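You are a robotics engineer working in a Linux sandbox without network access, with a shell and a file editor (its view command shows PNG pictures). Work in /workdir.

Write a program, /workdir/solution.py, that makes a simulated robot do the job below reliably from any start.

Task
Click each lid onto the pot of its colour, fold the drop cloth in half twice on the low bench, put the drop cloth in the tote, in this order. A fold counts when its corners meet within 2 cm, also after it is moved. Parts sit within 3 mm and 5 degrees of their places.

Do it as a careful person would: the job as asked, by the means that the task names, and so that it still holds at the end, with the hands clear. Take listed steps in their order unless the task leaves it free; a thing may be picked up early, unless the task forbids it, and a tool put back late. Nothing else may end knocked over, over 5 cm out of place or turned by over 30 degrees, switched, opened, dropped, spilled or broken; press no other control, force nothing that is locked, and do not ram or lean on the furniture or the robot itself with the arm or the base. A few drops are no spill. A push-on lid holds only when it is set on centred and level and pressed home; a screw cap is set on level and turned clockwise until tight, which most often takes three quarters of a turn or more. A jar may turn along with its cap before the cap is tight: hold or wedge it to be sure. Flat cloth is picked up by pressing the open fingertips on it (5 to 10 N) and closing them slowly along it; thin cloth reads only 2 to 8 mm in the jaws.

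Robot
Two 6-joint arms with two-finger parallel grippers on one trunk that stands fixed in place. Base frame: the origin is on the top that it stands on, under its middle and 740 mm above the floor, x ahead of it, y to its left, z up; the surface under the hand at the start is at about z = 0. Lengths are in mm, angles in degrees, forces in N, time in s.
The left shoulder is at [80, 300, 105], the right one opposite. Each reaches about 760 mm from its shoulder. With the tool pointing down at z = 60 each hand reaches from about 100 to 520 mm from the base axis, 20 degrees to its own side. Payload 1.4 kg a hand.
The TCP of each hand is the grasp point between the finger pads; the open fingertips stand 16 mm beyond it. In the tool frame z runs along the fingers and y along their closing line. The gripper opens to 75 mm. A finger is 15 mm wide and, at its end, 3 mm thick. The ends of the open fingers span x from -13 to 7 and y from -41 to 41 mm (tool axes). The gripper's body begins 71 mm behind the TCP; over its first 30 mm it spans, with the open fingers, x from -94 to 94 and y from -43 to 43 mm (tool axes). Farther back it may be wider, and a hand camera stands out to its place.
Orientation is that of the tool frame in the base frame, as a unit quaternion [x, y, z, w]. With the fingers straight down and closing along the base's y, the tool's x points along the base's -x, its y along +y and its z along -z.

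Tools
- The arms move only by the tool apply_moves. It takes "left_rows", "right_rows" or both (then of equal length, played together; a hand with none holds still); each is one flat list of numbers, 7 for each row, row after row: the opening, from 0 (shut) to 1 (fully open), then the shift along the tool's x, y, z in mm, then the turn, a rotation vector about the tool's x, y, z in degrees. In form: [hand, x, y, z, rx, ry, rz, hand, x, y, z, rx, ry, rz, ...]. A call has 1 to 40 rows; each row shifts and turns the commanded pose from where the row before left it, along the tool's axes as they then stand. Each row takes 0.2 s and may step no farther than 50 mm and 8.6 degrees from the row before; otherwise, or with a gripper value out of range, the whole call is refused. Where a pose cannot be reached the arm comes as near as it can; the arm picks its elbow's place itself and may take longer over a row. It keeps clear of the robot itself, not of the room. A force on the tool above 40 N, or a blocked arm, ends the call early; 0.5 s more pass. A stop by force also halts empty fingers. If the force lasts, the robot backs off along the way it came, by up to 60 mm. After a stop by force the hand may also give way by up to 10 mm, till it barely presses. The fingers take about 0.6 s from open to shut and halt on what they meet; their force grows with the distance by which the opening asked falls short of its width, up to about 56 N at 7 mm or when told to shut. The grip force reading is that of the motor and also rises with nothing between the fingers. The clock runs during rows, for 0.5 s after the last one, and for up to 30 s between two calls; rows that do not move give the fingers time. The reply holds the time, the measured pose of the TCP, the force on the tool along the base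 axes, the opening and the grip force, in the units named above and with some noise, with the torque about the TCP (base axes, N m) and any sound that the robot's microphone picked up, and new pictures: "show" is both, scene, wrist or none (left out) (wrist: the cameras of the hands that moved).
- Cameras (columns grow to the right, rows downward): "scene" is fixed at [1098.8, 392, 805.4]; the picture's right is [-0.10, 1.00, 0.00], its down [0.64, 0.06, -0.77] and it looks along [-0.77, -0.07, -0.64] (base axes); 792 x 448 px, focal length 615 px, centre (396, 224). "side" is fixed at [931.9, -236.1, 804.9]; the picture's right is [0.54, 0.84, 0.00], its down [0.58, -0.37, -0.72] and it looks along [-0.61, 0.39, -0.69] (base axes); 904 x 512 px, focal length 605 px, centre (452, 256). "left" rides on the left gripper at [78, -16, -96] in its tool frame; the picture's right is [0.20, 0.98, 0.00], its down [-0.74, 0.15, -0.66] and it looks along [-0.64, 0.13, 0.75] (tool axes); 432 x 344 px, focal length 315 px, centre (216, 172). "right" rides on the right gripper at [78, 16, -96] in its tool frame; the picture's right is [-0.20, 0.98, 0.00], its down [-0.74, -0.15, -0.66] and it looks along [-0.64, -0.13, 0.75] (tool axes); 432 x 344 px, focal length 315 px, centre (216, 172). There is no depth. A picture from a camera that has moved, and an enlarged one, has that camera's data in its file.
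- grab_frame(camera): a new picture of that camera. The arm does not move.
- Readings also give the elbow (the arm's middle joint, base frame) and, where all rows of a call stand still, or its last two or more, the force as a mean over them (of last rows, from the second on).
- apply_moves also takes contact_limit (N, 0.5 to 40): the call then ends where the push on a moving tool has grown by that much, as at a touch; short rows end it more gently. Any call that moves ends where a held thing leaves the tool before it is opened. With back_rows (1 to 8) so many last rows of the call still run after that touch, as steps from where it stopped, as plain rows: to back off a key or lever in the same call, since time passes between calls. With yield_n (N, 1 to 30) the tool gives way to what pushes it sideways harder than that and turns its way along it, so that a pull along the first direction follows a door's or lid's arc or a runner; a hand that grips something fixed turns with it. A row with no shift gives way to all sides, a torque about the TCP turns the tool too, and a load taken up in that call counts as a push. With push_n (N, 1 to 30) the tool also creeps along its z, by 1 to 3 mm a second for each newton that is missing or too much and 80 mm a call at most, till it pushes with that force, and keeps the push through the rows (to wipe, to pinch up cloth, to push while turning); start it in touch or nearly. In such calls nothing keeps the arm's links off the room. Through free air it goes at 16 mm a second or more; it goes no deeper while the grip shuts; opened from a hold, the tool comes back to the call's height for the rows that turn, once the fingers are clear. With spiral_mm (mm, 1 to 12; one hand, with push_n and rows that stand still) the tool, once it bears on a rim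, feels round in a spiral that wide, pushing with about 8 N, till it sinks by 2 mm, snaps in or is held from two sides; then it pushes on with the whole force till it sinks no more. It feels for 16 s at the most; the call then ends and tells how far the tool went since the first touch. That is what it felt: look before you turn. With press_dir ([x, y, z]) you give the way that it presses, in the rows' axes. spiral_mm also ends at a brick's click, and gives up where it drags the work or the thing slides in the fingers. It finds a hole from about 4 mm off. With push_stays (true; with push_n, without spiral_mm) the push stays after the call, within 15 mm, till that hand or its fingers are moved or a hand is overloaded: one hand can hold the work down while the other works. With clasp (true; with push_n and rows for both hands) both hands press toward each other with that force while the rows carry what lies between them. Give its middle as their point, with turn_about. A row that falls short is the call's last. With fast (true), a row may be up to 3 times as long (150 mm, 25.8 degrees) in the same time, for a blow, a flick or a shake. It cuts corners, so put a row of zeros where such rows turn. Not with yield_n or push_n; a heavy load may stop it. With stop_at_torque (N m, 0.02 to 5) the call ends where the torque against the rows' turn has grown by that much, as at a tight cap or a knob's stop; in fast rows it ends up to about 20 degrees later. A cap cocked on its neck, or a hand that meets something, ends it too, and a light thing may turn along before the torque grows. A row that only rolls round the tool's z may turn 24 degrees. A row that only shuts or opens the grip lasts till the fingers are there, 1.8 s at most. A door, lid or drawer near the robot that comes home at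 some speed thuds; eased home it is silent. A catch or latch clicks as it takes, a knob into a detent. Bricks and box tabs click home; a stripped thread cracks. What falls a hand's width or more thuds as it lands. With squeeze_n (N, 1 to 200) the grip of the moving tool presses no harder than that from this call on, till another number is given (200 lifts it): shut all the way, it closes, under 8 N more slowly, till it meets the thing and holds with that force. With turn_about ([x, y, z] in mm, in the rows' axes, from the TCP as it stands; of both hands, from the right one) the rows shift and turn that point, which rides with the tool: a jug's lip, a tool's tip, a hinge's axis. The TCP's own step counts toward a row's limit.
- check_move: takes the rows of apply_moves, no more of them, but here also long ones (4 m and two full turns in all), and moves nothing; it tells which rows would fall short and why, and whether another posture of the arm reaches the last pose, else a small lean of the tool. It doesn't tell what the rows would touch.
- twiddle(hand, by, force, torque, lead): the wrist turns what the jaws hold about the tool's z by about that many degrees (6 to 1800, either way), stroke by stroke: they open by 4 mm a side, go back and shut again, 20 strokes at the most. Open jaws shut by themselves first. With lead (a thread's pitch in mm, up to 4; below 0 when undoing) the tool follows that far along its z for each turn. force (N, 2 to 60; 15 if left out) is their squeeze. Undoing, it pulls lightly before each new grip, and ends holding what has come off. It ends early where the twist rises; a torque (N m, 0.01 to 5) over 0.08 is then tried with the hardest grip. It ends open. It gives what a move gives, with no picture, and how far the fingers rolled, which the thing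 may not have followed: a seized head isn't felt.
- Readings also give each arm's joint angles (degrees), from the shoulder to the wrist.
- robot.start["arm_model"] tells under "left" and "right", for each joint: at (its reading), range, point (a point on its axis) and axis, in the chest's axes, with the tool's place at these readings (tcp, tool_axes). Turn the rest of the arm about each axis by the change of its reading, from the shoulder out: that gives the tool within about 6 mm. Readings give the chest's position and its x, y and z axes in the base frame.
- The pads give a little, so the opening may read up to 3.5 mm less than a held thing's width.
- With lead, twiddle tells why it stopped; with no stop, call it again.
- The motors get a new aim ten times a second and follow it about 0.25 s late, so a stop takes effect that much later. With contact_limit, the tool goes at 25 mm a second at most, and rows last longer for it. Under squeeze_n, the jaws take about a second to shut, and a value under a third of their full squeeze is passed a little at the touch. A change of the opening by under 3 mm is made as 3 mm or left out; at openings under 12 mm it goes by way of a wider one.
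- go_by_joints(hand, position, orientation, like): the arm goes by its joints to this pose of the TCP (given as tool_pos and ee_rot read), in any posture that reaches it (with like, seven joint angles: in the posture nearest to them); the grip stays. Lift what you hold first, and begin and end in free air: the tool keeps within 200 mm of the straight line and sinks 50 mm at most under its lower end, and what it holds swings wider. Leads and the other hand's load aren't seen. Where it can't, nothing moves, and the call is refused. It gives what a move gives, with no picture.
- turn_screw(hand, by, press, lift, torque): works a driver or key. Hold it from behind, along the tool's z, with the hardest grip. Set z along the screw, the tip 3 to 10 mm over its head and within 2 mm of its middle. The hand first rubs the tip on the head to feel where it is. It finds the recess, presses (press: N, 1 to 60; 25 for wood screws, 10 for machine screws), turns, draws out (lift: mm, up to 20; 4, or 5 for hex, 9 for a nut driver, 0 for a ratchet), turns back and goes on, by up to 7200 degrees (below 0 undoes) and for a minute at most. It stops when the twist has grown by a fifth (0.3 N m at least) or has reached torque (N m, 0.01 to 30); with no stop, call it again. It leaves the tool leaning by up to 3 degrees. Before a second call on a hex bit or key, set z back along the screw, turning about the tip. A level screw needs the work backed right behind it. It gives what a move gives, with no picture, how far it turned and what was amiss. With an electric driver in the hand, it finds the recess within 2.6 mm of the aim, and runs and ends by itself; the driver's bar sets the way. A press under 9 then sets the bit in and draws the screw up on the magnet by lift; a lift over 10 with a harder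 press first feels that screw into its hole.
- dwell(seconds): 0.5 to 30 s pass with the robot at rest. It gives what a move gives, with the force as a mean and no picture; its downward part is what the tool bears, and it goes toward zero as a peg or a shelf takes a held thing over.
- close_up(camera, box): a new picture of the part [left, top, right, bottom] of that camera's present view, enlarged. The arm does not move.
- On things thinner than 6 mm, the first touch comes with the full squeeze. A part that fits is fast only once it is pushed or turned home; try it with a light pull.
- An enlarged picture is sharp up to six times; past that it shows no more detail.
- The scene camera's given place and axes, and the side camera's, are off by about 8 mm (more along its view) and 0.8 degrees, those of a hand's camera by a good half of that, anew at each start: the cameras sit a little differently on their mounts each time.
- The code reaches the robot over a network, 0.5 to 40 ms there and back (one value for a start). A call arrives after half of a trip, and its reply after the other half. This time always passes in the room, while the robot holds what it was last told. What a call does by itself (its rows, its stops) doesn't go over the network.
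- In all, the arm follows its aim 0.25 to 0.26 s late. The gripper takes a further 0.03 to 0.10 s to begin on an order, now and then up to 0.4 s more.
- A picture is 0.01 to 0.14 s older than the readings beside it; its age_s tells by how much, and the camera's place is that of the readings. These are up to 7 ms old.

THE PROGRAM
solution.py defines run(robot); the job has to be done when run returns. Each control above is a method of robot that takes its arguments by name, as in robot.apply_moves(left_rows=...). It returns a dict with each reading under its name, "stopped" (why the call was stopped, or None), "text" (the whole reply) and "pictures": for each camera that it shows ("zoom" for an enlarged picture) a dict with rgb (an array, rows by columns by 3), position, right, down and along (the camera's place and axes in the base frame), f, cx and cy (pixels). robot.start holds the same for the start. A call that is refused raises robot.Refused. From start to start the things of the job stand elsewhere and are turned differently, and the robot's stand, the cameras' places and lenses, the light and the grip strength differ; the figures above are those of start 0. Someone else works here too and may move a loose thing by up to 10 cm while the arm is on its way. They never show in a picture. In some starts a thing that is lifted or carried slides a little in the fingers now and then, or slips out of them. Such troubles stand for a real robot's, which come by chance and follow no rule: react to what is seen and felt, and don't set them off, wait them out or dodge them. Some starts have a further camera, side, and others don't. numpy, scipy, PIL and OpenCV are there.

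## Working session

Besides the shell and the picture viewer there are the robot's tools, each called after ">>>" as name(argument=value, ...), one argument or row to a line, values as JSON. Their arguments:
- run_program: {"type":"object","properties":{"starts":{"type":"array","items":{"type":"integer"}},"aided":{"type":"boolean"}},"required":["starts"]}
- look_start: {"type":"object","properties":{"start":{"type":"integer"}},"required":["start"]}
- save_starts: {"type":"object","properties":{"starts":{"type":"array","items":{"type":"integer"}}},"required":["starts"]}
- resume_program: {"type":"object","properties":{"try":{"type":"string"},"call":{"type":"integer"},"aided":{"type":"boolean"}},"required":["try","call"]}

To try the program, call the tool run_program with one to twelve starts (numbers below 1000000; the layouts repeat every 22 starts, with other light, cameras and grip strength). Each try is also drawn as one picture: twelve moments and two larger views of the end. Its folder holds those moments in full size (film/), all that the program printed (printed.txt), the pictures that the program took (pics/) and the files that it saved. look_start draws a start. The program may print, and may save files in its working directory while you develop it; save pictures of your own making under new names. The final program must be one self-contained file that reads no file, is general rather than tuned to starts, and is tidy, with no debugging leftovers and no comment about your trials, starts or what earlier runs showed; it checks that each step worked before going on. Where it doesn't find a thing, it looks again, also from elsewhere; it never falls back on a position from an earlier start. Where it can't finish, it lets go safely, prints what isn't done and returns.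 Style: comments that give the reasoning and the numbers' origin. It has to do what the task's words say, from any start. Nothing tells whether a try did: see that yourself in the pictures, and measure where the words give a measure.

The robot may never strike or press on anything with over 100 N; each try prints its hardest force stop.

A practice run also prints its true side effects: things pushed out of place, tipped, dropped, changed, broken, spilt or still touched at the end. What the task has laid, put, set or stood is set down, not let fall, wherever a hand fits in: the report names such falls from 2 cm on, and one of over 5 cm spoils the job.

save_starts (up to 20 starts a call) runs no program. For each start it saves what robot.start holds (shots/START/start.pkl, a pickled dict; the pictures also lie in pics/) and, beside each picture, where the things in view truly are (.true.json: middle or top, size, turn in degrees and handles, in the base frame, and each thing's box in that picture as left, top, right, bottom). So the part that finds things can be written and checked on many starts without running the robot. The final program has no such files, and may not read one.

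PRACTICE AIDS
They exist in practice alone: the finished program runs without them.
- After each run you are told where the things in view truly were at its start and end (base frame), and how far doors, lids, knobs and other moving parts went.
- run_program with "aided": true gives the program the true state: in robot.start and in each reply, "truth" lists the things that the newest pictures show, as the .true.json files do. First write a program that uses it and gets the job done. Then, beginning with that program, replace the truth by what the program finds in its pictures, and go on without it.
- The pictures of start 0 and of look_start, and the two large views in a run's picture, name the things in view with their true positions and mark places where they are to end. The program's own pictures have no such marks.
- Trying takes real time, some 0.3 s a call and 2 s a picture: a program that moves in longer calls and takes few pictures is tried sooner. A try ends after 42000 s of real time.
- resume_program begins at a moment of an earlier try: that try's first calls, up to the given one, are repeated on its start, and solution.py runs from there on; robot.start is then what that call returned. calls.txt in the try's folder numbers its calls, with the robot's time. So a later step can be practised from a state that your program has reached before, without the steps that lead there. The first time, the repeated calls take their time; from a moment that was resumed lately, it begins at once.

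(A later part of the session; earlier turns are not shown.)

```bash
cd /workdir; cat src/g_chart.py | cut -c1-200
```

```text
# ----------------------------------------------------------------------------
# Seeing the cloth on the bench
# ----------------------------------------------------------------------------

HEM = 9.0  # a dark stitch line runs this far inside each edge


class Corner:
    """A corner of the cloth's outline; inward is the heading of its bisector. So much of each
    edge as blunt tells is missing next to the apex, where the tip is tucked under."""

    def __init__(self, place, inward, blunt=0.0):
        self.place, self.inward, self.blunt = at_height(place, 1.0), inward, blunt
        self.angle = 90 * DEG
        self.straight = 0.0  # the share of the worse edge that lies on a line
        self.hems = np.zeros(2)  # how dark the stitch lines are, right and left
        # In a stack, the ways from the apex to the top layer's corner and to a covered one.
        self.top, self.covered = None, np.zeros(3)

    def edge(self, side):
        """The way along the right (-1) or left (1) edge, and the way out over it."""
        way = self.inward + side * self.angle / 2
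        return along(way), along(way + side * np.pi / 2)

    @property
    def gap(self):
        return np.inf if self.top is None else norm(np.array([self.top, self.covered, self.top - self.covered])).max()

    @property
    def square(self):
        return abs(self.angle - 90 * DEG) < 14 * DEG and self.straight > 0.6

    @property
    def hemmed(self):
        """Only a true corner that lies about flat shows the stitch line along both edges."""
        return self.hems.min() > 0.013

    @property
    def flat(self):
        return self.hemmed and 55 < self.angle / DEG < 117 and self.straight > 0.25

    @property
    def likely(self):
        """Worth a closer look; from afar the stitches are faint."""
        return self.flat or self.square and (self.hems.min() > 0.005 or self.hems.max() > 0.02)

    def __repr__(self):
        return '%s(%s in %.0f angle %.0f straight %.2f hems %s)' % ('Blunt' if self.blunt else 'Corner', self.place[:2], self.inward / DEG, self.angle / DEG, self.straight, self.hems * 100)


class Chart:
    """A square of the bench as seen from above, drawn from one picture."""

    def __init__(self, shot, centre, half, room, step=1.0, z=1.0, on_blue=False):
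        self.shot, self.step = shot, step
        count = len(np.arange(-half, half + 1, step))
        self.places = square_round(centre, half, step, z).reshape(count, count, 3)
        # Things up to the pots' and the tote's height may stand in the line of sight.
        way = shot.place - self.places
        self.seen = shot.sees(self.places)
        for up in (0, 30, 62):
            self.seen &= room(self.places + way * up / way[..., 2:]) > 4
        blur = max(0.6, 0.5 * step / shot.mm_per_pixel(centre))
        rgb = cv2.GaussianBlur(shot.rgb.astype(np.float32), (0, 0), blur)
        red, self.light, blue = (np.log(shot.sample(rgb[..., c], self.places) + 6) for c in range(3))
        # Cloth that faces up is about 0.25 paler than the wood. The weight of red is the one
        # at which the warm sun and its shadows cancel.
        self.pale = blue - 0.75 * red
        self.pale -= self.level_of_wood()
        if on_blue:
            self.pale = 0.25 * (1 - shot.sample(shot.scores["blue"], self.places))
        self.cloth = np.clip((self.pale - 0.05) / 0.12, 0, 1) * self.seen
        self.bare = self.seen  # where an outline on the bench can be told

    def level_of_wood(self):
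        """A plane through the commonest low values; sheen and lens shade tilt it."""
        if self.seen.sum() < 200:
            return 0.0
        offsets = (self.places - self.places.mean((0, 1)))[..., :2] / 100
        terms = np.dstack([offsets, np.ones(self.seen.shape)])
        level = np.percentile(self.pale[self.seen], 30)
        for _ in range(5):
            wood = self.seen & (np.abs(self.pale - level) < 0.08)
            a = terms[wood]
            level = terms @ np.linalg.solve(a.T @ a + np.diag([0.03, 0.03, 1e-6]) * (len(a) + 1),
                                            a.T @ self.pale[wood])
        return level

    def hide(self, place, way):
        """Leaves out the outline of cloth that hangs from this place and runs this way."""
        passing = self.places + (self.shot.place - self.places) * place[2] / self.shot.place[2]
        self.bare = self.seen & ((passing - place) @ way < 0)
        self.cloth *= self.bare

    def at(self, image, points):
        index = (np.asarray(points) - self.places[0, 0]) / self.step
        return map_coordinates(image, [index[..., 0], index[..., 1]], float, order=1)

    def corner_fits(self, places, headings, lengths):
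        """How well right angles at these places, facing these ways, part cloth from wood. An
        edge counts as far as both its sides are in view; 12 mm of it give a fit of 0.7."""
        fits = []
        for way in headings:
            sides = []
            for side in (-1, 1):
                ahead, out = Corner(UP, way).edge(side)
                edge = places[:, None] + lengths[:, None] * ahead
                inner, outer = edge - 3.5 * out, edge + 4 * out
                seen = self.at(self.bare, inner) * self.at(self.bare, outer)
                steps = (self.at(self.cloth, inner) - self.at(self.cloth, outer)) * seen
                beyond = places[:, None] + np.arange(-9, 4, 4)[:, None] * ahead + 4 * out
                sides.append(steps.sum(1) / (seen.sum(1) + 1.2) - 0.3 * self.at(self.cloth, beyond).mean(1))
            fits.append(np.minimum(*sides))
        return np.array(fits)

    def stack(self, expected, reach):
        """The outline's corner where several layers lie on each other, or None."""
        places = square_round(expected.place, reach, max(1.5, reach / 35), 1.0)
        headings = expected.inward + np.arange(-21, 22, 3) * DEG
        fits = self.corner_fits(places, headings, np.arange(7, 56, 4))
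        way, k = np.nonzero(fits > fits.max() - 0.06)
        close = norm(places[k] - places[fits.max(0).argmax()]) < 12
        corner = Corner(places[k[close]].mean(0), headings[way[close]].mean())
        corner.hems = np.array([self.stitches(corner, side) for side in (-1, 1)])
        note('stack', fits.max(), corner, 'expected', expected.place)
        return corner if fits.max() > 0.5 else None

    def top_corner(self, outline):
        """The way from a stack's apex to its top layer's corner, or None if that is turned over
        or far off. Of all the dark lines there, its two stitch lines are the innermost."""
        steps = np.arange(0, 95, 0.5)
        right, left = (Corner(UP, outline.inward).edge(side)[0] for side in (-1, 1))
        apart = max(2.0, 2.2 * self.shot.mm_per_pixel(outline.place))
        fits = []
        for ahead, across in ((right, left), (left, right)):
            points = outline.place + steps[:, None, None] * ahead + steps[:, None] * across
            middle, *sides = (self.at(self.light, points + k * apart * across) for k in (0, -1, 1))
            dark = np.clip((np.minimum(*sides) - middle) / 0.03 - 0.3, 0, 1) * self.at(self.seen, points)
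            # How well a wavy line runs on from each place, over the next 20 mm or so.
            fit = np.zeros_like(dark)
            for k in range(len(steps) - 2, -1, -1):
                fit[k] = 0.975 * maximum_filter1d(fit[k + 1], 1 + k % 2 * 2) + 0.025 * dark[k]
            fits.append(fit)
        fit = np.minimum(fits[0], fits[1].T)
        peaks = (fit >= cv2.dilate(fit, np.ones((13, 13)))) & (fit > 0.46)
        note('top fit', fit.max(), fit[peaks] * 100)
        if not peaks.any():
            return None
        return (steps[max(np.argwhere(peaks), key=sum)] - HEM) @ [right, left]

    def best_fits(self, apexes, headings, blunt):
        """The four best corners with their apex in this mask."""
        every = max(1, round((2 + blunt / 20) / self.step))
        places = self.places[::every, ::every][apexes[::every, ::every]]
        fits = self.corner_fits(places, headings, blunt + np.arange(7, 40, 4))
        found = []
        while fits.size and fits.max() > 0.45 and len(found) < 4:
            way, k = np.unravel_index(fits.argmax(), fits.shape)
            found.append(self.refine(Corner(places[k], headings[way], blunt)))
            fits[:, norm(places - places[k]) < 22] = 0
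        return found

    def corners(self, near, reach, inward, spread):
        """The corners within reach of a place that face about this way, the best first."""
        cloth = (self.cloth > 0.5).astype(np.uint8)
        rim = cv2.morphologyEx(cloth, cv2.MORPH_GRADIENT, np.ones((5, 5), np.uint8)) > 0
        outside = np.minimum(cv2.distanceTransform(1 - cloth, cv2.DIST_L2, 3), 99) * self.step
        within = self.seen & (norm((self.places - near)[..., :2]) < reach)
        headings = inward + np.arange(-spread, spread + DEG, 8 * DEG)
        found = self.best_fits(within & rim, headings, 0)
        for corner in self.best_fits(within & (outside > 4) & (outside < 24), headings, 22):
            corner.place += (self.at(outside, corner.place[None]) - 3) * along(corner.inward)
            if corner.flat and corner.square and all(norm(corner.place - other.place) > 25
                                                     for other in found if other.flat):
                found.append(corner)
        return sorted(found, key=lambda c: (c.flat, c.square), reverse=True)

    def refine(self, corner):
        """Lays the corner's two edges on the steepest steps from cloth to wood."""
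        lengths = corner.blunt + np.arange(5, 46, 1.5)
        for reach in (6, 3):
            steps = np.arange(-reach - 2, reach + 2.1, 0.5)
            lines, shares = [], []
            for side in (-1, 1):
                ahead, out = corner.edge(side)
                points = corner.place + lengths[:, None, None] * ahead + steps[:, None] * out
                pale = self.at(self.pale, points)
                drop = pale[:, :-6] - pale[:, 6:]
                found = steps[3:-3][drop.argmax(1)]
                seen = self.at(self.seen, points).min(1) > 0.9
                sharp = seen & (drop.max(1) > 0.06)
                weights, line = sharp.astype(float), np.zeros(2)
                terms = np.c_[np.ones(len(lengths)), lengths / 25]
                for _ in range(4):
                    weighted = terms.T * weights
                    line = np.linalg.solve(weighted @ terms + 0.02 * np.eye(2), weighted @ found)
                    weights = sharp / (1 + (found - terms @ line) ** 2)
                shares.append((weights > 0.35).sum() / max(seen.sum(), 14))
                lines.append((corner.place + line[0] * out, unit(ahead + line[1] / 25 * out)))
            (a, right), (b, left) = lines
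            shift = np.linalg.solve(np.c_[right[:2], -left[:2]], (b - a)[:2])[0]
            corner.place, corner.inward = a + shift * right, heading(right + left)
            corner.angle, corner.straight = np.arccos(right @ left), min(shares)
        corner.hems = np.array([self.stitches(corner, side) for side in (-1, 1)])
        return corner

    def stitches(self, corner, side):
        """How much darker than its two sides the best wavy line just inside an edge is."""
        ahead, out = corner.edge(side)
        points = (corner.place + (0.7 * corner.blunt + np.arange(13, 47, 1.5))[:, None, None] * ahead
                  - (HEM + np.arange(-5, 6.1, 0.5))[:, None] * out)
        apart = max(2.0, 2.2 * self.shot.mm_per_pixel(corner.place)) * out
        middle, *sides = (self.at(self.light, points + k * apart) for k in (0, -1, 1))
        seen = self.at(self.seen, points).min(1) > 0.9
        # Clipped, so that a short, dark crease does not pass for a line.
        sums = np.zeros(points.shape[1])
        for darkness in np.clip(np.minimum(*sides) - middle, -0.02, 0.03)[seen]:
            sums = darkness + maximum_filter1d(sums, 3)
        return sums.max() / max(seen.sum(), 12)

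    def disc(self, radius):
        return cv2.getStructuringElement(cv2.MORPH_ELLIPSE, (2 * round(radius / self.step) + 1,) * 2)

    def silhouette(self):
        """Where crumpled cloth hides the wood, and where that can be told. Its shaded sides
        are not pale, but sharp edges enclose them. The wood's grain runs along y."""
        smooth = cv2.GaussianBlur(self.pale, (0, 0), 1.5 / self.step)
        slope_x, slope_y = np.gradient(smooth, self.step)
        slope = np.hypot(0.5 * slope_x, slope_y)
        sure = cv2.erode(self.seen.astype(np.uint8), self.disc(5)) > 0
        grain = np.median(slope[sure]) if sure.any() else 0
        mask = sure & ((slope > max(0.012, 5 * grain)) | (smooth > 0.13))
        mask = cv2.morphologyEx(mask.astype(np.uint8), cv2.MORPH_CLOSE, self.disc(6))
        mask = cv2.erode(binary_fill_holes(mask).astype(np.uint8), self.disc(2))
        return cv2.morphologyEx(mask, cv2.MORPH_OPEN, self.disc(4)), sure


def cloth_places(charts):
    """The largest patch that most of these charts show as cloth. What stands high above the
    bench falls on other places in each view, and is voted out."""
    masks, sure = np.array([chart.silhouette() for chart in charts]).swapaxes(0, 1)
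    cloth = (masks & sure).sum(0) > 0.6 * sure.sum(0)
    labels = cv2.connectedComponents(cv2.dilate(cloth.astype(np.uint8), charts[0].disc(8)))[1]
    largest = np.bincount(labels[cloth], minlength=1).argmax()
    return charts[0].places[cloth & (labels == largest)]
```

```bash
cd /workdir; cat exp/util.py | cut -c1-220; cat mk.sh stat.sh build.py; ls exp dev; cat dev/st.py | cut -c1-200
```

```text
CLOSE=[True]
def V(*a): return np.array(a,float)
def truth_corners(m): return np.array([t for t in m.robot.truth if t['name']=='drop cloth'][0]['own_corners'])
def see(m,text,arm=None,corner=None,shoot=True):
    if arm:
        if not (m.robot.truth and CLOSE[0]): return
        if shoot: keep(m,m.hand_shot(arm),text)
        c=truth_corners(m);R=turn(2,corner.inward);ks=np.flatnonzero(norm(c-corner.place)<70)
        return note('  #',text,arm.name,'tip',(arm.tip-corner.place)@R,'o',arm.opening,{int(k):((c[k]-corner.place)@R).round().astype(int).tolist() for k in ks})
    if not m.robot.truth: return note('##',text,'t=%.0f'%m.reply['clock'])
    t=[]
    for s in m.fixed_shots():
        keep(m,s,text);t=[t for t in m.robot.truth if t['name']=='drop cloth'] or t
    if not t: note('##',text,'not in view');return
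    c=np.array(t[0]['own_corners'])
    note('##',text,'t=%.0f'%m.reply['clock'],c.astype(int).tolist(),'sides',norm(c-np.roll(c,-1,0)).astype(int),[(a.name[0],int(norm(c-a.tip).argmin()),int(norm(c-a.tip).min()),a.opening,'F' if a.hold.fit else 'N' if a.h
cd /workdir; cat exp/util.py - > exp/_x.py; python3 build.py exp/_x.py
# dev build that never gives an attempt up, goes on folding anew, and stops hard at a clock limit
cd /workdir; (cat exp/lab_two.py; sed 's/^def run(robot)/def run0(robot)/' src/z_run.py; cat <<F
LIMIT=${1:-1900};PATIENCE=9999;LIDS=${2:-1}
class Over(BaseException): pass
_take2=Mover.take
def take2(s,r):
    _take2(s,r)
    if r['clock']>LIMIT: raise Over
Mover.take=take2
Folder.begin_anew=lambda s,why:note('WOULD',why)
def main(robot):
    m=Stower(robot)
    try:
        m.survey()
        if LIDS: print(m.fit_lids())
        save(m,'lids')
        while m.reply['clock']<LIMIT-450: note('RESULT',put_cloth_away(m))
    except Over: print('limit')
F
) | sh mk.sh
import sys,glob,re
src=''.join(open(f).read() for f in sorted(glob.glob('/workdir/src/[a-y]_*.py')))
open('/workdir/dev/lib.py','w').write(src+'\ndef note(*a): print(*a)\ndef keep(*a): pass\ndef see(*a): pass\ndef save(*a,**k): pass\n')
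if len(sys.argv)>1:
    open('/workdir/solution.py','w').write(src+'\n\n'+open('/workdir/dev/devtools.py').read()+'\n\n'+open(sys.argv[1]).read())
else:
    src+=open(glob.glob('/workdir/src/z_*.py')[0]).read()
    open('/workdir/solution.py','w').write(re.sub(r'(?m)^ *(note|keep|see|save)\(.*\n','',src))
dev:
__pycache__
an1.py
an10.py
an11.py
an2.py
an3.py
an4.py
an5.py
an6.py
an7.py
an8.py
an9.py
at.py
bd.py
bl.py
cam.py
cc.py
cd.py
ch.py
cm.py
cn.py
crop.py
cs.pkl
cs.py
cv.py
d1.py
d2.py
d3.py
d4.py
d5.py
dbg.py
devtools.py
eb.py
f.sh
flaps.py
folds.pkl
gaps.py
gr.py
half.py
hc.py
holds.py
hv.py
kept.py
ki.py
kin.py
kl.py
ks.py
land.py
lay.py
layouts.pkl
lc.py
lib.py
lidt.py
low.py
low2.py
low3.py
lw.py
ly.py
mock.py
mock_more.py
ms.py
mv.py
nf.py
nt.sh
off.py
ov.py
ov.sh
pics.py
pinches.py
pk.py
pl.py
pl10.py
pl11.py
pl12.py
pl2.py
pl3.py
pl4.py
pl5.py
pl6.py
pl7.py
pl8.py
pl9.py
pnp.pkl
pots0.py
pt.py
replay.py
rob.py
rp.py
sh1.py
st.py
stk.pkl
stk.py
stt.py
stv.py
t1.py
t2.py
tc.py
tm.py
tr.py
trail.py
tw.py
two.py
tz.py
v1.py
v2.py
v3.py
v4.py
v5.py
v6.py
zc.py
zf.py
zh.py
zl.py

exp:
_x.py
c0.py
c1.py
cross.py
e1.py
e2.py
e3.py
e4.py
f1.py
f2.py
f3.py
i1_full.py
lab_crease.py
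lab_cross.py
lab_drag.py
lab_draw.py
lab_flip.py
lab_iron.py
lab_nip.py
lab_pinch.py
lab_stow.py
lab_sweep.py
lab_turn.py
lab_twist.py
lab_two.py
lab_way.py
m_draw.py
n1.py
n2.py
sol020.py
util.py
"""st.py RUN..: stow ways, predicted and true trailing in the tote's frame"""
import sys,re,glob,ast
from pl import *
from lib import *
import lib
for pat in sys.argv[1:]:
  for f in sorted(glob.glob('/workdir/runs/%s*/notes.txt'%pat)):
    run=f.split('/')[-2];L=open(f).read().split('\n')
    for i,l in enumerate(L):
        if ': way ' not in l: continue
        m=state(run,lib.Stower,'twice');T=m.tote_frame(m.near.side)
        stops=np.array(ast.literal_eval(l.split('way ')[1]))
        cs=[np.array(ast.literal_eval(re.search(r'\[\[.*?\]\]',x)[0])) for x in L[i-3:i+60] if re.search('## (scooped|stow|stowed) t',x)]
        if len(cs)<3: continue
        tail=stops[0]+HITCH*unit(at_height(cs[0].mean(0)-stops[0],0))
        S=np.vstack([stops,[T(*s) for s in WAY_ROUND]]);t=trail(stops[0],tail,S)
        ang=lambda a,b:np.degrees(np.arctan2(*(T.measure(b)-T.measure(a))[::-1]))
        print(run,'way',[T.measure(s).round().astype(int).tolist() for s in stops[::3]],'pred %.0f %.0f true %.0f %.0f'%(ang(t[-4],S[-4]),ang(t[-1],S[-1]),ang(cs[1].mean(0),S[-4]),ang(cs[2].mean(0),S[
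```

```bash
cd /workdir; cat exp/lab_draw.py | cut -c1-220 | head -120; python3 dev/ov.py 108 | cut -c1-220 | tail -40
```

```text
def tr(m,arm):
    m.hand_shot(arm)
    if not [t for t in m.robot.truth if t['name']=='drop cloth']: m.fixed_shots()
    return truth_corners(m)
def draw(m,arm,kb,kt,force,step=15,inner=18,outer=6,tilt=2,pin=True):
    c=tr(m,arm);B,T=at_height(c[kb],1),at_height(c[kt],1);u=unit(B-T);gap=norm(B-T);step=min(step,gap)
    opening=step+inner+outer if pin else 6
    corner=Corner(T,heading(-u))
    p=Pinch(inner-opening/2*pin,opening,0,2,np.pi/2,tilt*DEG*pin)
    tool,_=m.approach(arm,corner,p,spread=10,both_ways=True)
    m.press_on(arm,p.place(corner),p.tilted(tool,corner),force)
    R=turn(2,heading(u));c1=tr(m,arm);t1=arm.tip
    if pin: m.sweep_finger(arm,step*u)
    else:
        pl,tl=arm.pose;m.send({arm:m.aims_for(arm,arm.inverse(pl+np.outer(np.r_[np.linspace(0,1,6)[1:],1,1]*(step+5),u),tl))})
    c2=tr(m,arm);keep(m,m.hand_shot(arm),'drawn');t2=arm.tip;o=arm.opening
    m.bear(arm,0*UP,2);m.carry({arm:[arm.tip+45*UP]},speed=80);c3=tr(m,arm)
    f=lambda c:(((c[kb]-B)@R).round().astype(int).tolist(),((c[kt]-B)@R).round().astype(int).tolist())
    note('DRAW',arm.name,'F',force,'pin',pin,'tilt',tilt,'step %.0f'%step,'o %.0f>%.0f'%(opening,o),'tip',((t1-B)@R).round(),((t2-t1)@R).round(),'| lower,top',f(c),f(c1),f(c2),f(c3),'others',((c3-c)@R)[[k for k in range(
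def rel(m,arm,corner,ks): return ((tr(m,arm)[ks]-corner.place)@turn(2,corner.inward)).round().astype(int).tolist()
def unsweep(m,arm,sweep):
    place,tool=arm.pose
    line=at_height(tool[:,1],0)*np.sign(tool[:,1]@sweep)
    steps=np.r_[np.linspace(10,norm(sweep),7),norm(sweep),norm(sweep)]
    m.send({arm:m.aims_for(arm,arm.inverse(place+np.outer(steps,line)/2,tool))},{arm:(arm.opening+steps)/JAW})
def renip(m,arm,inward,ks,tilts,force=4,inset=27,release=1,held=23,side=1,lift=45):
    c=tr(m,arm);T=Corner(at_height(c[ks[-1]],1),inward);u=along(inward)
    for tilt in tilts:
        p=Pinch(inset-20.5,41,0,2,side*np.pi/2,tilt*DEG)
        tool,_=m.approach(arm,T,p,spread=10,both_ways=True) if tilt==tilts[0] else (tool,0)
        r0=rel(m,arm,T,ks)
        m.press_on(arm,p.place(T)+(len(ks)*1.5-1)*UP,p.tilted(tool,T),force)
        o=m.shut_on_cloth(arm,force,30*u)
        note('NIP',arm.name,'tilt',tilt,'F',force,'inset',inset,'o',o,r0,'>',rel(m,arm,T,ks),'tip',((arm.tip-T.place)@turn(2,inward)).round());keep(m,m.hand_shot(arm),'nip')
        if o>0.5: break
        m.bear(arm,0*UP,2);m.carry({arm:[arm.tip+25*UP]},speed=80);m.set_jaws({arm:41},2)
        T=Corner(at_height(tr(m,arm)[ks[-1]],1),inward)
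    else: return
    arm.hold=Hold(arm,T,p,0)
    m.carry({arm:[arm.tip+lift*UP+20*u]},speed=80,rest=1)
    c=tr(m,arm);up=[k for k in ks if c[k][2]>22];low=[k for k in ks if k not in up] or ks;keep(m,m.hand_shot(arm),'up')
    B=Corner(at_height(c[low].mean(0),1) if len(up)<len(ks) else T.place,inward);r1=rel(m,arm,B,ks)
    for z in (20,9+len(ks)): m.carry({arm:[B.place+held*u+z*UP]},speed=50,rest=1)
    m.settle(arm,B.place+held*u+(5+len(ks))*UP,2,3)
    if release:
        m.dip(arm,arm.tip[2]-1.5*len(ks));m.bear(arm,-3*UP)
    r2=rel(m,arm,B,ks);tip=((arm.tip-B.place)@turn(2,inward)).round()
    if release:
        unsweep(m,arm,-34*u);m.bear(arm,0*UP,2);arm.hold=None;m.carry({arm:[arm.tip+45*UP]},speed=80)
    else: m.let_go([arm],45)
    r3=rel(m,arm,B,ks);keep(m,m.hand_shot(arm),'let')
    m.pat({arm:B});keep(m,m.hand_shot(arm),'pat')
    note('PUT',arm.name,'rel',release,'lifted',len(up),'up',r1,'tip',tip,'down',r2,'let',r3,'pat',rel(m,arm,B,ks))
== 108_start19 29 placed l0F r1F|54 patted|129 placed l0r r1r|152 patted|195 side l2r r2r|198 dragged l2r r2r|204 creep l2r r2r|209 creep l2r r2r|214 creep l2r r2r|245 squared|294 squared|331 squared|368 squared|387 scoo
```

```bash
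cd /workdir; cat exp/m_draw.py | cut -c1-250; grep -n "" runs/108_start19/notes.txt | grep -v "carry\|stack \|top fit" | sed -n '/side t/,$p' | cut -c1-260 | head -120
```

```text
def tr(m,arm):
    m.hand_shot(arm)
    if not [t for t in m.robot.truth if t['name']=='drop cloth']: m.fixed_shots()
    return truth_corners(m)
def draw(m,arm,kb,kt,force,step=15,inner=18,outer=6,tilt=2,pin=True):
    c=tr(m,arm);B,T=at_height(c[kb],1),at_height(c[kt],1);u=unit(B-T);gap=norm(B-T);step=min(step,gap)
    opening=step+inner+outer if pin else 6
    corner=Corner(T,heading(-u))
    p=Pinch(inner-opening/2*pin,opening,0,2,np.pi/2,tilt*DEG*pin)
    tool,_=m.approach(arm,corner,p,spread=10,both_ways=True)
    m.press_on(arm,p.place(corner),p.tilted(tool,corner),force)
    R=turn(2,heading(u));c1=tr(m,arm);t1=arm.tip
    if pin: m.sweep_finger(arm,step*u)
    else:
        pl,tl=arm.pose;m.send({arm:m.aims_for(arm,arm.inverse(pl+np.outer(np.r_[np.linspace(0,1,6)[1:],1,1]*(step+5),u),tl))})
    c2=tr(m,arm);keep(m,m.hand_shot(arm),'drawn');t2=arm.tip;o=arm.opening
    m.bear(arm,0*UP,2);m.carry({arm:[arm.tip+45*UP]},speed=80);c3=tr(m,arm)
    f=lambda c:(((c[kb]-B)@R).round().astype(int).tolist(),((c[kt]-B)@R).round().astype(int).tolist())
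    note('DRAW',arm.name,'F',force,'pin',pin,'tilt',tilt,'step %.0f'%step,'o %.0f>%.0f'%(opening,o),'tip',((t1-B)@R).round(),((t2-t1)@R).round(),'| lower,top',f(c),f(c1),f(c2),f(c3),'others',((c3-c)@R)[[k for k in range(4) if k not in (kb,kt)]].round
def rel(m,arm,corner,ks): return ((tr(m,arm)[ks]-corner.place)@turn(2,corner.inward)).round().astype(int).tolist()
def unsweep(m,arm,sweep):
    place,tool=arm.pose
    line=at_height(tool[:,1],0)*np.sign(tool[:,1]@sweep)
    steps=np.r_[np.linspace(10,norm(sweep),7),norm(sweep),norm(sweep)]
    m.send({arm:m.aims_for(arm,arm.inverse(place+np.outer(steps,line)/2,tool))},{arm:(arm.opening+steps)/JAW})
def renip(m,arm,inward,ks,tilts,force=4,inset=27,release=1,held=23,side=1,lift=45):
    c=tr(m,arm);T=Corner(at_height(c[ks[-1]],1),inward);u=along(inward)
    for tilt in tilts:
        p=Pinch(inset-20.5,41,0,2,side*np.pi/2,tilt*DEG)
        tool,_=m.approach(arm,T,p,spread=10,both_ways=True) if tilt==tilts[0] else (tool,0)
        r0=rel(m,arm,T,ks)
        m.press_on(arm,p.place(T)+(len(ks)*1.5-1)*UP,p.tilted(tool,T),force)
        o=m.shut_on_cloth(arm,force,30*u)
        note('NIP',arm.name,'tilt',tilt,'F',force,'inset',inset,'o',o,r0,'>',rel(m,arm,T,ks),'tip',((arm.tip-T.place)@turn(2,inward)).round());keep(m,m.hand_shot(arm),'nip')
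        if o>0.5: break
        m.bear(arm,0*UP,2);m.carry({arm:[arm.tip+25*UP]},speed=80);m.set_jaws({arm:41},2)
        T=Corner(at_height(tr(m,arm)[ks[-1]],1),inward)
    else: return
    arm.hold=Hold(arm,T,p,0)
    m.carry({arm:[arm.tip+lift*UP+20*u]},speed=80,rest=1)
    c=tr(m,arm);up=[k for k in ks if c[k][2]>22];low=[k for k in ks if k not in up] or ks;keep(m,m.hand_shot(arm),'up')
    B=Corner(at_height(c[low].mean(0),1) if len(up)<len(ks) else T.place,inward);r1=rel(m,arm,B,ks)
    for z in (20,9+len(ks)): m.carry({arm:[B.place+held*u+z*UP]},speed=50,rest=1)
    m.settle(arm,B.place+held*u+(5+len(ks))*UP,2,3)
    if release:
        m.dip(arm,arm.tip[2]-1.5*len(ks));m.bear(arm,-3*UP)
    r2=rel(m,arm,B,ks);tip=((arm.tip-B.place)@turn(2,inward)).round()
    if release:
        unsweep(m,arm,-34*u);m.bear(arm,0*UP,2);arm.hold=None;m.carry({arm:[arm.tip+45*UP]},speed=80)
    else: m.let_go([arm],45)
    r3=rel(m,arm,B,ks);keep(m,m.hand_shot(arm),'let')
    m.pat({arm:B});keep(m,m.hand_shot(arm),'pat')
    note('PUT',arm.name,'rel',release,'lifted',len(up),'up',r1,'tip',tip,'down',r2,'let',r3,'pat',rel(m,arm,B,ks))
_lo=Folder.look_over;N=[0]
def lo(s,*a):
    r=_lo(s,*a);N[0]+=1
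    if N[0]==1: r.covered=r.covered+30*along(r.inward)
    return r
Folder.look_over=lo
def more(m,lower):
    V=lower[m.near]
    for tilts in ((-1,2,5,8),(2,5,8),(-5,-2,1,4)):
        try: renip(m,m.near,V.inward,[3,0,1,2] if 0 else ORDER(m),tilts,release=0,held=20,inset=28)
        except Trouble as t: note('PUT trouble',t)
        see(m,'squared')
    save(m,'twice2',lower=lower)
    global scoop
    _s=scoop
    Stower.leading_yaw=lambda s,c,t:np.pi/2
    _ts=m.take_stack
    def ts(arm,corner,pinch,**o):
        tote=m.tote_frame(m.near.side);tail=corner.place+HITCH*along(corner.inward);stops=m.way_to_tote(corner.place,tail,tote)
        rolls=heading(trail(corner.place,tail,stops)-stops)-heading(stops-m.stower.base)
        side=min((1,-1),key=lambda y:np.abs(wrap(rolls+y*np.pi/2)).max())
        return _ts(arm,corner,replace(nip(2,side),tilt=6*DEG,inset=14),**o)
    m.take_stack=ts
    m.stow(lower)
def ORDER(m): return [3,0,1,2]
def main2(robot):
    m=setup(robot);f=m.plan_fold();f.origin=f(15)
    lower=m.double_over(f,WIDTH,m.strain_of_both_folds)
    more(m,m.fold_again(m.match_corners(lower)))
154:195: ## side t=673 [[365, 336, 9], [274, 62, 51], [279, 56, 34], [368, 342, 1]] sides [291  18 301  10] [('l', 2, 4, 2.2, 'r'), ('r', 2, 179, 2.2, 'r')]
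155:195:   ## L2 L3 L4 [[-7, 0, 8], [-293, -37, 50], [-296, -44, 33]] MAX 301 top 51.00 tip [-294.  -44.   29.] outline [[0, -242, 8], [0, 0, 0], [-294, -7, 21], [-314, -241, 1]]
156:195: turn (array([390.5, -88.9, 190. ]), array([222. , -10.2, 190. ]), 0.25) gap 33.15 [array([ 6., 12., 24.]), array([30., 30., 30.])]
157:198: ## dragged t=677 [[283, 207, 9], [217, -2, 207], [223, -12, 192], [286, 213, 1]] sides [295  19 301  10] [('l', 2, 5, 2.2, 'r'), ('r', 2, 181, 2.2, 'r')]
158:198:   ## L2 L3 L4 [[-7, 1, 8], [-225, -18, 206], [-232, -27, 191]] MAX 306 top 207.00 tip [-228.  -26.  188.] outline [[0, -240, 7], [0, 0, 0], [-233, -14, 170], [-239, -223, 190]]
159:198: turn (array([439.2,  15.3, 125. ]), array([270.6,  94. , 125. ]), 0.65) gap 37.34 [array([24., 18.]), array([30., 36.])]
160:199: turn (array([449.7,  38. ,  98. ]), array([281.2, 116.7,  98. ]), 0.85) gap 35.31 [array([18.]), array([24.])]
163:204: ## creep t=685 [[282, 206, 9], [272, 120, 116], [283, 118, 100], [286, 212, 1]] sides [137  19 136  10] [('l', 2, 5, 1.9, 'r'), ('r', 2, 181, 2.2, 'r')]
164:204:   ## L2 L3 L4 [[-7, 1, 8], [-91, -21, 115], [-88, -32, 99]] MAX 148 top 116.00 tip [-90. -29.  95.] outline [[0, -239, 8], [0, 0, 0], [-179, 8, 3], [-179, -241, 0]]
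165:204: turn (array([459. ,  68.6,  64. ]), array([286.8, 149. ,  64. ]), 1) gap 33.25 [array([18.]), array([12.])]
168:209: ## creep t=690 [[283, 207, 10], [283, 150, 85], [290, 149, 68], [286, 212, 1]] sides [94 18 92 10] [('l', 2, 5, 1.9, 'r'), ('r', 2, 189, 2.2, 'r')]
169:209:   ## L2 L3 L4 [[-6, 1, 9], [-59, -21, 84], [-57, -27, 67]] MAX 104 top 85.00 tip [-59. -25.  63.] outline [[0, -240, 8], [0, 0, 0], [-179, 7, 1], [-177, -241, 0]]
170:209: turn (array([471.7,  85.8,  40. ]), array([288.7, 171.3,  40. ]), 1) gap 35.04 [array([18.]), array([6.])]
173:214: ## creep t=695 [[283, 207, 10], [289, 171, 62], [295, 172, 44], [286, 212, 1]] sides [63 19 59 10] [('l', 2, 4, 1.9, 'r'), ('r', 2, 194, 2.2, 'r')]
174:214:   ## L2 L3 L4 [[-6, 1, 9], [-37, -18, 61], [-34, -23, 43]] MAX 74 top 62.00 tip [-35. -21.  39.] outline [[0, -240, 7], [0, 0, 0], [-179, 8, 2], [-178, -241, 2]]
175:214: turn (array([482.4, 105.9,  22. ]), array([295.2, 181.7,  22. ]), 1) gap 34.61 [array([24.]), array([6.])]
180:223: again [-1.7 -2.4  0. ]
182:227:   # placed left tip [15.1  0.3  9.4] o 1.90 {0: [-7, 5, 3], 1: [15, 0, 31], 2: [16, 4, 12], 3: [-10, 8, 0]}
184:231:   # let left tip [11.8 -2.9 55.2] o 44.80 {0: [-6, 5, 4], 1: [-11, 2, 5], 2: [5, 4, 10], 3: [-10, 8, 0]}
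187:235: pat left [14.6  1.4  0.9] [1.1, -0.5, 2.1]
190:239:   # over [-13.4   4.7   0. ] left tip [10.5 -2.7 48. ] o 45.10 {0: [-6, 5, 4], 1: [-12, 2, 4], 2: [-2, 0, 8], 3: [-10, 8, 0]}
194:243:   # measured [ 8.8 -0.4  0. ] left tip [ 5.1  0.3 83.6] o 75.10 {0: [10, 5, 4], 1: [4, 2, 4], 2: [13, 1, 8], 3: [6, 8, 0]}
195:243: gap left 10.29 covered [ 9.4 -4.1  0. ]
196:245: ## squared t=735 [[284, 219, 5], [279, 223, 5], [282, 214, 9], [285, 224, 1]] sides [ 6 10 13  6] []
197:245:   ## L2 L3 L4 [[-5, -1, 4], [-3, 5, 4], [-10, -1, 8]] MAX 13 top 17.00 tip [-5.  6. 84.] outline [[0, -244, 0], [-3, 5, 4], [-180, 5, 1], [-173, -243, 11]]
198:253: pressed [-3.2  2.3 -2.6] [1.0, -0.5, 2.0] level 2.75
199:256: shut [287.5 196.2   5.1] 0.00 20.90
200:257: NIP left tilt -1 F 4 inset 28 o 0.00 [[-8, 7, 0], [-4, 4, 4], [-9, 1, 4], [0, 0, 8]] > [[-12, 5, 0], [-8, 2, 3], [-13, 0, 4], [-8, -3, 11]] tip [19. -3.  4.]
202:266: pressed [-3.1 -0.1 -3.9] [0.8, -1.2, 1.8] level -0.84
203:269: shut [283.9 199.4   3.6] 1.90 59.10
204:270: NIP left tilt 2 F 4 inset 28 o 1.90 [[-4, 8, 0], [0, 4, 3], [-5, 3, 4], [0, 0, 11]] > [[-6, 6, 0], [-2, 3, 2], [-6, 1, 2], [21, -5, 17]] tip [22. -2.  3.]
211:287: pat left [14.8 -1.6  1. ] [1.9, -1.0, 4.4]
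213:292: PUT left rel 0 lifted 1 up [[-1, 2, 0], [3, 0, 4], [-2, -3, 4], [47, -11, 61]] tip [20.  1.  9.] down [[0, -3, 0], [3, -5, 1], [-1, -7, 1], [20, -1, 24]] let [[-1, 0, 0], [3, -2, 3], [-2, -5, 3], [-1, -1, 12]] pat [[-1, 1, 0], [2, -1, 2], [-3, -4, 2],
214:294: ## squared t=803 [[278, 226, 3], [273, 229, 3], [275, 230, 9], [279, 230, 1]] sides [5 6 8 4] []
215:294:   ## L2 L3 L4 [[-4, 0, 2], [-3, 5, 2], [-1, 4, 8]] MAX 9 top 20.00 tip [-9. -6. 46.] outline [[0, -246, 0], [-1, 4, 8], [-172, 4, 13], [-170, -243, 15]]
216:302: pressed [-3.4  0.7 -3.8] [-0.7, -0.2, 1.1] level -0.80
217:305: shut [283.8 209.4   3.8] 1.90 57.20
218:306: NIP left tilt 2 F 4 inset 28 o 1.90 [[2, 4, 0], [5, 1, 2], [0, -2, 2], [0, 0, 8]] > [[1, 2, 0], [5, -1, 2], [-1, -4, 1], [23, -6, 17]] tip [23. -1.  3.]
225:324: pat left [15.  -2.2  0.7] [0.9, 0.3, 4.3]
227:329: PUT left rel 0 lifted 1 up [[0, 2, 0], [3, 0, 4], [-3, -2, 4], [39, -5, 62]] tip [20.  0.  9.] down [[-1, 1, 0], [2, -2, 2], [-4, -5, 1], [20, -4, 24]] let [[-1, 1, 0], [2, -1, 2], [-3, -4, 2], [-3, -2, 10]] pat [[-2, 1, 0], [1, -1, 2], [-4, -3, 2], [
228:331: ## squared t=845 [[275, 228, 3], [270, 232, 3], [271, 233, 9], [275, 232, 1]] sides [6 6 9 4] []
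229:331:   ## L2 L3 L4 [[-4, -1, 2], [-2, 5, 2], [0, 4, 8]] MAX 9 top 21.00 tip [-9. -7. 46.] outline [[0, -246, 0], [0, 4, 8], [-171, 4, 14], [-168, -243, 16]]
230:339: pressed [ 1.4  0.7 -2.1] [-0.7, 1.1, 3.8] level 5.91
231:342: shut [279.9 218.6   3.5] 1.50 58.70
232:343: NIP left tilt -5 F 4 inset 28 o 1.50 [[3, 3, 0], [6, 1, 2], [0, -1, 2], [0, 0, 8]] > [[-4, 4, 0], [0, 1, 1], [-6, -1, 2], [17, 0, 8]] tip [17.  1.  2.]
239:361: pat left [14.8 -2.3  1.5] [0.9, 0.2, 4.1]
241:366: PUT left rel 0 lifted 1 up [[0, 3, 0], [3, 0, 4], [-3, -3, 4], [42, -2, 52]] tip [21.  1.  9.] down [[4, 4, 0], [7, 1, 2], [1, -1, 3], [22, 0, 14]] let [[1, 3, 0], [4, 0, 2], [-1, -2, 2], [7, -4, 22]] pat [[0, 4, 0], [3, 1, 2], [-2, -2, 2], [-3, -3, 1
242:368: ## squared t=888 [[274, 235, 3], [269, 239, 3], [268, 239, 15], [275, 239, 1]] sides [ 6 12 15  4] []
243:368:   ## L2 L3 L4 [[-4, -1, 2], [-2, 6, 2], [-3, 7, 14]] MAX 16 top 21.00 tip [-9. -3. 43.] outline [[0, -245, 0], [-3, 7, 14], [-172, 5, 14], [-169, -243, 16]]
244:371: tote 1.00 [397.7 556.2  -0.1]
245:374: packet 26.87 2 [350.1 116.4   0. ] 69.31 expected [356.8  94.3   0. ] 66.31
246:374: room 2.72 2.72 [0 0 0]
248:377: pinch left Corner([433.3  -8.8] in 114 angle 90 straight 0.00 hems [2.1 0.4]) yaw -150.69 lean 10.00
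249:381: pressed [-1.8  0.8 -0.7] [-0.5, -0.8, 8.0] level -7.39
250:384: shut [419.3  18.2   3.4] 3.00 58.80
251:385:   # shut left tip [30.3  1.7  2.6] o 3.00 {}
252:387: ## scooped t=918 [[274, 231, 3], [269, 234, 3], [269, 230, 14], [275, 235, 1]] sides [ 5 11 15  4] [('l', 0, 257, 3.0, 'r')]
253:387:   ## L2 L3 L4 [[-4, 0, 2], [-3, 5, 2], [-7, 4, 13]] MAX 15 top 26.00 tip [-152. -212.    3.] outline [[0, -244, 0], [-3, 5, 2], [-173, 2, 15], [-136, -234, 10]]
254:387: way [[419.0, 18.0, 15.0], [469.0, 24.0, 28.0], [516.0, 41.0, 28.0], [557.0, 69.0, 28.0], [591.0, 106.0, 28.0], [614.0, 150.0, 28.0], [626.0, 199.0, 28.0], [626.0, 249.0, 28.0], [614.0, 297.0, 28.0], [590.0, 342.0, 28.0], [567.0, 386.0, 54.0], [544.0, 
255:387: clear 33.68
256:391: ## stow t=932 [[624, 523, -67], [621, 538, -75], [633, 543, -76], [605, 525, -67]] sides [17 13 34 19] [('l', 3, 237, 3.0, 'r')]
257:391:   ## L2 L3 L4 [[-7, 18, 0], [-19, 8, -8], [-29, 17, -9]] MAX 34 top 124.00 tip [ -14. -159.  175.] outline [[-29, 17, -9], [-158, -60, 52], [0, -175, 161], [98, -59, 128]]
258:393: tote 0.94 [397.7 556.6   0. ]
259:393: clear 10.22
260:396: ## stow t=937 [[522, 589, 8], [522, 595, 8], [523, 595, 13], [528, 599, 5]] sides [ 6  5 10 12] [('l', 1, 259, 3.0, 'r')]
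261:396:   ## L2 L3 L4 [[5, -11, 3], [0, -7, 3], [1, -6, 8]] MAX 12 top 65.00 tip [-147. -220.   20.] outline [[0, 0, 0], [-117, -4, 10], [-130, -242, 12], [0, -247, 0]]
262:398: rim 94 []
```

```bash
cd /workdir; grep -h "NIP\|PUT" runs/107*/notes.txt runs/106*/notes.txt | cut -c1-330 | head -50
```

```text
53: NIP left tilt -5 F 4 inset 27 o 0.00 [[4, 10, 0], [0, 0, 5]] > [[-3, 7, 0], [-6, -4, 7]] tip [20. -6. -0.]
66: NIP left tilt -2 F 4 inset 27 o 1.90 [[2, 10, 0], [0, 0, 9]] > [[5, 7, 0], [25, -9, 19]] tip [20. -0.  0.]
91: PUT left rel 1 lifted 1 up [[0, 0, 0], [40, -20, 63]] tip [25.  0. -1.] down [[-3, 1, 0], [29, -9, 19]] let [[-2, -3, 0], [3, -1, 21]] pat [[-3, -2, 0], [-4, -1, 11]]
105: NIP right tilt -5 F 4 inset 27 o 1.50 [[-7, -17, 0], [0, 0, 5]] > [[-11, -13, 0], [19, -1, 2]] tip [18. -0.  5.]
132: PUT right rel 1 lifted 1 up [[0, 0, 0], [50, 14, 43]] tip [23. -2.  4.] down [[-4, -1, 0], [23, -1, 1]] let [[-1, -3, 0], [13, -6, 13]] pat [[-6, 0, 0], [4, -4, 13]]
145: NIP left tilt -5 F 4 inset 27 o 1.90 [[-2, 19, 0], [0, 0, 16]] > [[-3, 16, 0], [25, -9, 17]] tip [19. -4. -0.]
169: PUT left rel 0 lifted 1 up [[0, 0, 0], [46, -30, 63]] tip [21. -5. -1.] down [[5, -5, 0], [24, -10, 17]] let [[18, -11, 0], [17, -7, 18]] pat [[17, -12, 0], [13, -5, 16]]
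182: NIP right tilt -5 F 4 inset 27 o 2.20 [[-19, -15, 0], [0, 0, 13]] > [[-26, -13, 0], [19, 0, 13]] tip [17.  2.  5.]
206: PUT right rel 0 lifted 1 up [[0, 0, 1], [64, 14, 57]] tip [24.  0.  7.] down [[-4, 0, 0], [24, -1, 14]] let [[-3, 0, 0], [8, -1, 8]] pat [[-5, 2, 0], [5, 0, 2]]
218: NIP left tilt -5 F 4 inset 22 o 1.90 [[2, 14, 0], [0, 0, 13]] > [[-2, 13, 0], [16, -7, 14]] tip [12. -4. -1.]
245: PUT left rel 1 lifted 1 up [[0, 0, 0], [36, -24, 59]] tip [23. -1. -1.] down [[1, 7, 0], [28, -5, 15]] let [[-1, 4, 0], [8, 11, 19]] pat [[-4, 1, 0], [-1, 16, 7]]
258: NIP right tilt -5 F 4 inset 22 o 2.20 [[-15, -16, 0], [0, 0, 12]] > [[-22, -16, 0], [12, -1, 12]] tip [10.  2.  6.]
285: PUT right rel 1 lifted 1 up [[0, 0, 0], [56, 14, 58]] tip [23. -0.  5.] down [[0, 0, 0], [23, -3, 12]] let [[3, -2, 0], [14, -4, 2]] pat [[-1, -1, 0], [8, -3, 2]]
297: NIP left tilt -5 F 4 inset 32 o 0.00 [[4, 25, 0], [0, 0, 0]] > [[-2, 24, 0], [-8, -2, 0]] tip [23. -5. -0.]
311: NIP left tilt -2 F 4 inset 32 o 0.00 [[5, 26, 0], [0, 0, 0]] > [[4, 25, 0], [-2, -1, 0]] tip [27. -3.  0.]
324: NIP left tilt 1 F 4 inset 32 o 1.50 [[6, 25, 0], [0, 0, 0]] > [[7, 22, 0], [28, 0, 1]] tip [25. -2. -2.]
349: PUT left rel 1 lifted 1 up [[0, 0, 0], [37, -25, 49]] tip [22. -1. -1.] down [[-2, -1, 0], [25, 1, 2]] let [[-3, -2, 0], [-4, 3, 7]] pat [[-3, -2, 0], [-6, 4, 5]]
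361: NIP right tilt -5 F 4 inset 32 o 2.20 [[-11, -20, 0], [0, 0, 11]] > [[-17, -18, 0], [23, 0, 8]] tip [21.  3.  5.]
388: PUT right rel 1 lifted 1 up [[0, 0, 0], [59, 17, 51]] tip [23.  0.  5.] down [[0, 0, 0], [24, -3, 8]] let [[3, -2, 0], [13, -4, 2]] pat [[-3, 0, 0], [7, -2, 2]]
400: NIP left tilt -5 F 4 inset 22 o 0.00 [[6, 32, 0], [0, 0, 1]] > [[5, 32, 0], [-10, -2, 2]] tip [13. -5. -1.]
413: NIP left tilt -2 F 4 inset 22 o 0.00 [[14, 34, 0], [0, 0, 2]] > [[12, 34, 0], [-8, 0, 0]] tip [13. -4. -2.]
427: NIP left tilt 1 F 4 inset 22 o 1.50 [[20, 34, 0], [0, 0, 2]] > [[15, 34, 0], [15, 3, 0]] tip [12. -2. -2.]
449: PUT left rel 0 lifted 1 up [[0, 0, 0], [19, -35, 45]] tip [23. -1.  7.] down [[0, 2, 0], [27, 4, 9]] let [[0, 0, 0], [0, -11, 25]] pat [[-3, -2, 0], [-19, -6, 0]]
461: NIP right tilt -5 F 4 inset 22 o 2.20 [[-12, -33, 0], [0, 0, 9]] > [[-6, -28, 0], [12, 0, 10]] tip [9. 1. 6.]
485: PUT right rel 0 lifted 1 up [[0, 0, 0], [46, 29, 53]] tip [23.  0.  8.] down [[0, -1, 0], [23, 1, 12]] let [[1, -3, 0], [15, -3, 8]] pat [[-3, -1, 0], [3, 8, 3]]
```

```bash
cd /workdir; sh dev/f.sh runs/108_start19 209 245 220 2>/dev/null | head -40; cat dev/hv.py | cut -c1-200; cat dev/ks.py | cut -c1-200; grep -n "def dip" -A22 src/b_motion.py; grep -n "def bear" -A22 src/b_motion.py
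```

```text
"""hv.py cols W run:a-b ... : hand views with true corners"""
from kept import *
cols=int(sys.argv[1]);W=int(sys.argv[2]);ims=[];C={}
for a in sys.argv[3:]:
    pat,r=a.split(':');lo,hi=map(int,r.split('-'))
    if pat not in C: C={pat:[s for s in shots(pat) if s.hand and s.name.split(':')[0]==pat.replace('_start','/')]}
    for s in C[pat]:
        if not lo<=s.call<=hi: continue
        im=s.rgb.copy()
        if s.corners is not None:
            for k,u in enumerate(s.pixel(s.corners)):
                if np.abs(u).max()<3000: cv2.circle(im,tuple(int(x) for x in u),2,(255,0,0),-1);cv2.putText(im,str(k),(int(u[0])+5,int(u[1])+12),0,.5,(255,0,0),1)
        ims.append(label(cv2.resize(im,(W,int(W*.8)),interpolation=cv2.INTER_AREA),s.name[4:]+' '+s.tag[:12]))
print(len(ims));sheet(ims,cols,'/workdir/view/a.png')
"""ks.py RUN regex cols [width]: kept shots whose 'name tag H|F' matches; fixed ones cropped round the cloth"""
from kept import *
import re
cols=int(sys.argv[3]);W=int(sys.argv[4]) if len(sys.argv)>4 else 1700//cols
ims=[]
for s in shots(sys.argv[1]):
    t='%s %s %s'%(s.name,s.tag,'H' if s.hand else 'F')
    if not re.search(sys.argv[2],t): continue
    im=s.rgb
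    if not s.hand and s.corners is not None:
        P=np.vstack([s.corners,[s.middle],2*np.array(s.middle)-s.corners]);u=s.pixel(P);c=(u.min(0)+u.max(0))/2;h=max(np.ptp(u[:,0])/2,np.ptp(u[:,1])/2/.8)+90/s.mm_per_pixel(P.mean(0));k=W/2/h
        im=cv2.warpAffine(im,np.array([[k,0,W/2-k*c[0]],[0,k,W*.4-k*c[1]]]),(W,int(W*.8)),flags=cv2.INTER_CUBIC)
    else: im=cv2.resize(im,(W,int(W*im.shape[0]/im.shape[1])),interpolation=cv2.INTER_AREA)[:int(W*.8)].copy()
    ims.append(label(im,t[4:-2]))
print(len(ims));sheet(ims,cols,'/workdir/view/a.png')
228:    def bear(self, arm, force, rows=3):
229-        """Winds the joints' springs so that the fingertips push with just this force. A
230-        plain shift of the soft arm into the work would also drag it sideways."""
231-        rest, arm.push = arm.aim - arm.wound, force
232-        arm.wound = arm.winding(arm.q)
233-        return self.send({arm: np.linspace(arm.aim, rest + arm.wound, rows + 1)[1:]})
234-
235-    # -- free travel ----------------------------------------------------------
236-
237-    def among(self, cloth, move):
238-        """Makes a free move that also keeps off the cloth."""
239-        self.cloth = cloth
240-        try:
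241-            return move()
242-        finally:
243-            self.cloth = []
244-
245-    def route(self, arm, goal):
246-        """A clear path to the goal: the straight one in the joints, or over postures
247-        with the hand raised and drawn in."""
248-        start = arm.q
249-        if arm.room_in_joints(goal) < 0:
250-            return None
```

```bash
cd /workdir; awk -F: '$1>=204 && $1<=245' runs/108_start19/notes.txt | cut -c1-200 | grep -v "##"; grep -n "def dip" -A16 src/*.py | cut -c1-170; cd dev; python3 hv.py 4 420 108_start19:204-243
```

```text
204: turn (array([459. ,  68.6,  64. ]), array([286.8, 149. ,  64. ]), 1) gap 33.25 [array([18.]), array([12.])]
206: stack 0.78 Corner([283.8 213. ] in 292 angle 90 straight 0.00 hems [3. 3.]) expected [286.  213.4   1. ]
207: stack 0.62 Corner([512.2 120.2] in 194 angle 90 straight 0.00 hems [ 1.7 -0.4]) expected [508.9 109.3   1. ]
209: turn (array([471.7,  85.8,  40. ]), array([288.7, 171.3,  40. ]), 1) gap 35.04 [array([18.]), array([6.])]
211: stack 0.78 Corner([284.6 214.1] in 293 angle 90 straight 0.00 hems [2.6 3. ]) expected [286.5 218.6   1. ]
212: stack 0.77 Corner([508.7 123.3] in 202 angle 90 straight 0.00 hems [ 3.  -0.6]) expected [509.4 114.5   1. ]
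214: turn (array([482.4, 105.9,  22. ]), array([295.2, 181.7,  22. ]), 1) gap 34.61 [array([24.]), array([6.])]
215: carry {'right': array([486.5, 110.7,  14. ])} gap 31.69 clear [36]
217: carry {'right': array([482.7, 113.5,  64. ])} gap 19.36 clear [38]
219: carry {'right': array([487.2, 112.7, 110. ])} gap 22.40 clear [74]
223: stack 0.81 Corner([282.9 211.7] in 300 angle 90 straight 0.00 hems [2.3 1. ]) expected [284.6 214.1   1. ]
223: again [-1.7 -2.4  0. ]
223: carry {'left': array([290.4, 198.8,  12. ])} gap 360.52 clear [53]
227:   # placed left tip [15.1  0.3  9.4] o 1.90 {0: [-7, 5, 3], 1: [15, 0, 31], 2: [16, 4, 12], 3: [-10, 8, 0]}
228: carry {'left': array([290.4, 199.1,  55.3])} gap 379.22 clear [52]
231:   # let left tip [11.8 -2.9 55.2] o 44.80 {0: [-6, 5, 4], 1: [-11, 2, 5], 2: [5, 4, 10], 3: [-10, 8, 0]}
232: carry {'left': array([304.9, 173.7,  20. ])} gap 351.74 clear [61]
233: carry {'left': array([289.9, 199.6,   4. ])} gap 354.96 clear [45]
235: pat left [14.6  1.4  0.9] [1.1, -0.5, 2.1]
236: carry {'left': array([288.9, 201.4,  46. ])} gap 379.66 clear [44]
239: stack 0.92 Corner([280.2 225.7] in 295 angle 90 straight 0.00 hems [2.6 2.9]) expected [282.9 211.7   1. ]
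239:   # over [-13.4   4.7   0. ] left tip [10.5 -2.7 48. ] o 45.10 {0: [-6, 5, 4], 1: [-12, 2, 4], 2: [-2, 0, 8], 3: [-10, 8, 0]}
242: stack 0.92 Corner([276.6 223.4] in 297 angle 90 straight 0.00 hems [2.6 3. ]) expected [280.2 225.7   1. ]
243: stack 0.92 Corner([275.3 225.7] in 297 angle 90 straight 0.00 hems [2.6 3. ]) expected [276.6 223.4   1. ]
243: top fit 0.96 [93.7 75.  96.2 96.2 96.2]
243:   # measured [ 8.8 -0.4  0. ] left tip [ 5.1  0.3 83.6] o 75.10 {0: [10, 5, 4], 1: [4, 2, 4], 2: [13, 1, 8], 3: [6, 8, 0]}
243: gap left 10.29 covered [ 9.4 -4.1  0. ]
src/e_lids.py:147:    def dip(self, arm, depth):
src/e_lids.py-148-        """Lowers the hand by the shoulder alone. That arc is nearly upright, and no other
src/e_lids.py-149-        joint stirs in its friction."""
src/e_lids.py-150-        step = depth / -arm.jacobian(arm.q, arm.tip)[2, 1]
src/e_lids.py-151-        lead = np.sign(depth) * arm.friction(arm.q)[1]
src/e_lids.py-152-        aim = arm.aim + np.eye(6)[1] * (step + lead - arm.lead[1])
src/e_lids.py-153-        arm.lead[1] = lead
src/e_lids.py-154-        self.send({arm: np.linspace(arm.aim, aim, 6)[1:]})
src/e_lids.py-155-
src/e_lids.py-156-    def set_lid_on(self, arm, held, pot, yaw):
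src/e_lids.py-157-        """Centres the lid just above the rim and lets it down, till it drops over the rim."""
src/e_lids.py-158-        for _ in range(5):
src/e_lids.py-159-            for _ in range(6):
src/e_lids.py-160-                shift = self.off_pot(arm, held, pot) + 3.5 * UP
src/e_lids.py-161-                tilt = norm(held.axes[:2, 2])
src/e_lids.py-162-                if tilt > 3.2 * DEG or norm(shift) > 7:
src/e_lids.py-163-                    self.straight(arm, *held.level_at(held.place + shift + UP, yaw), speed=30)
10
```

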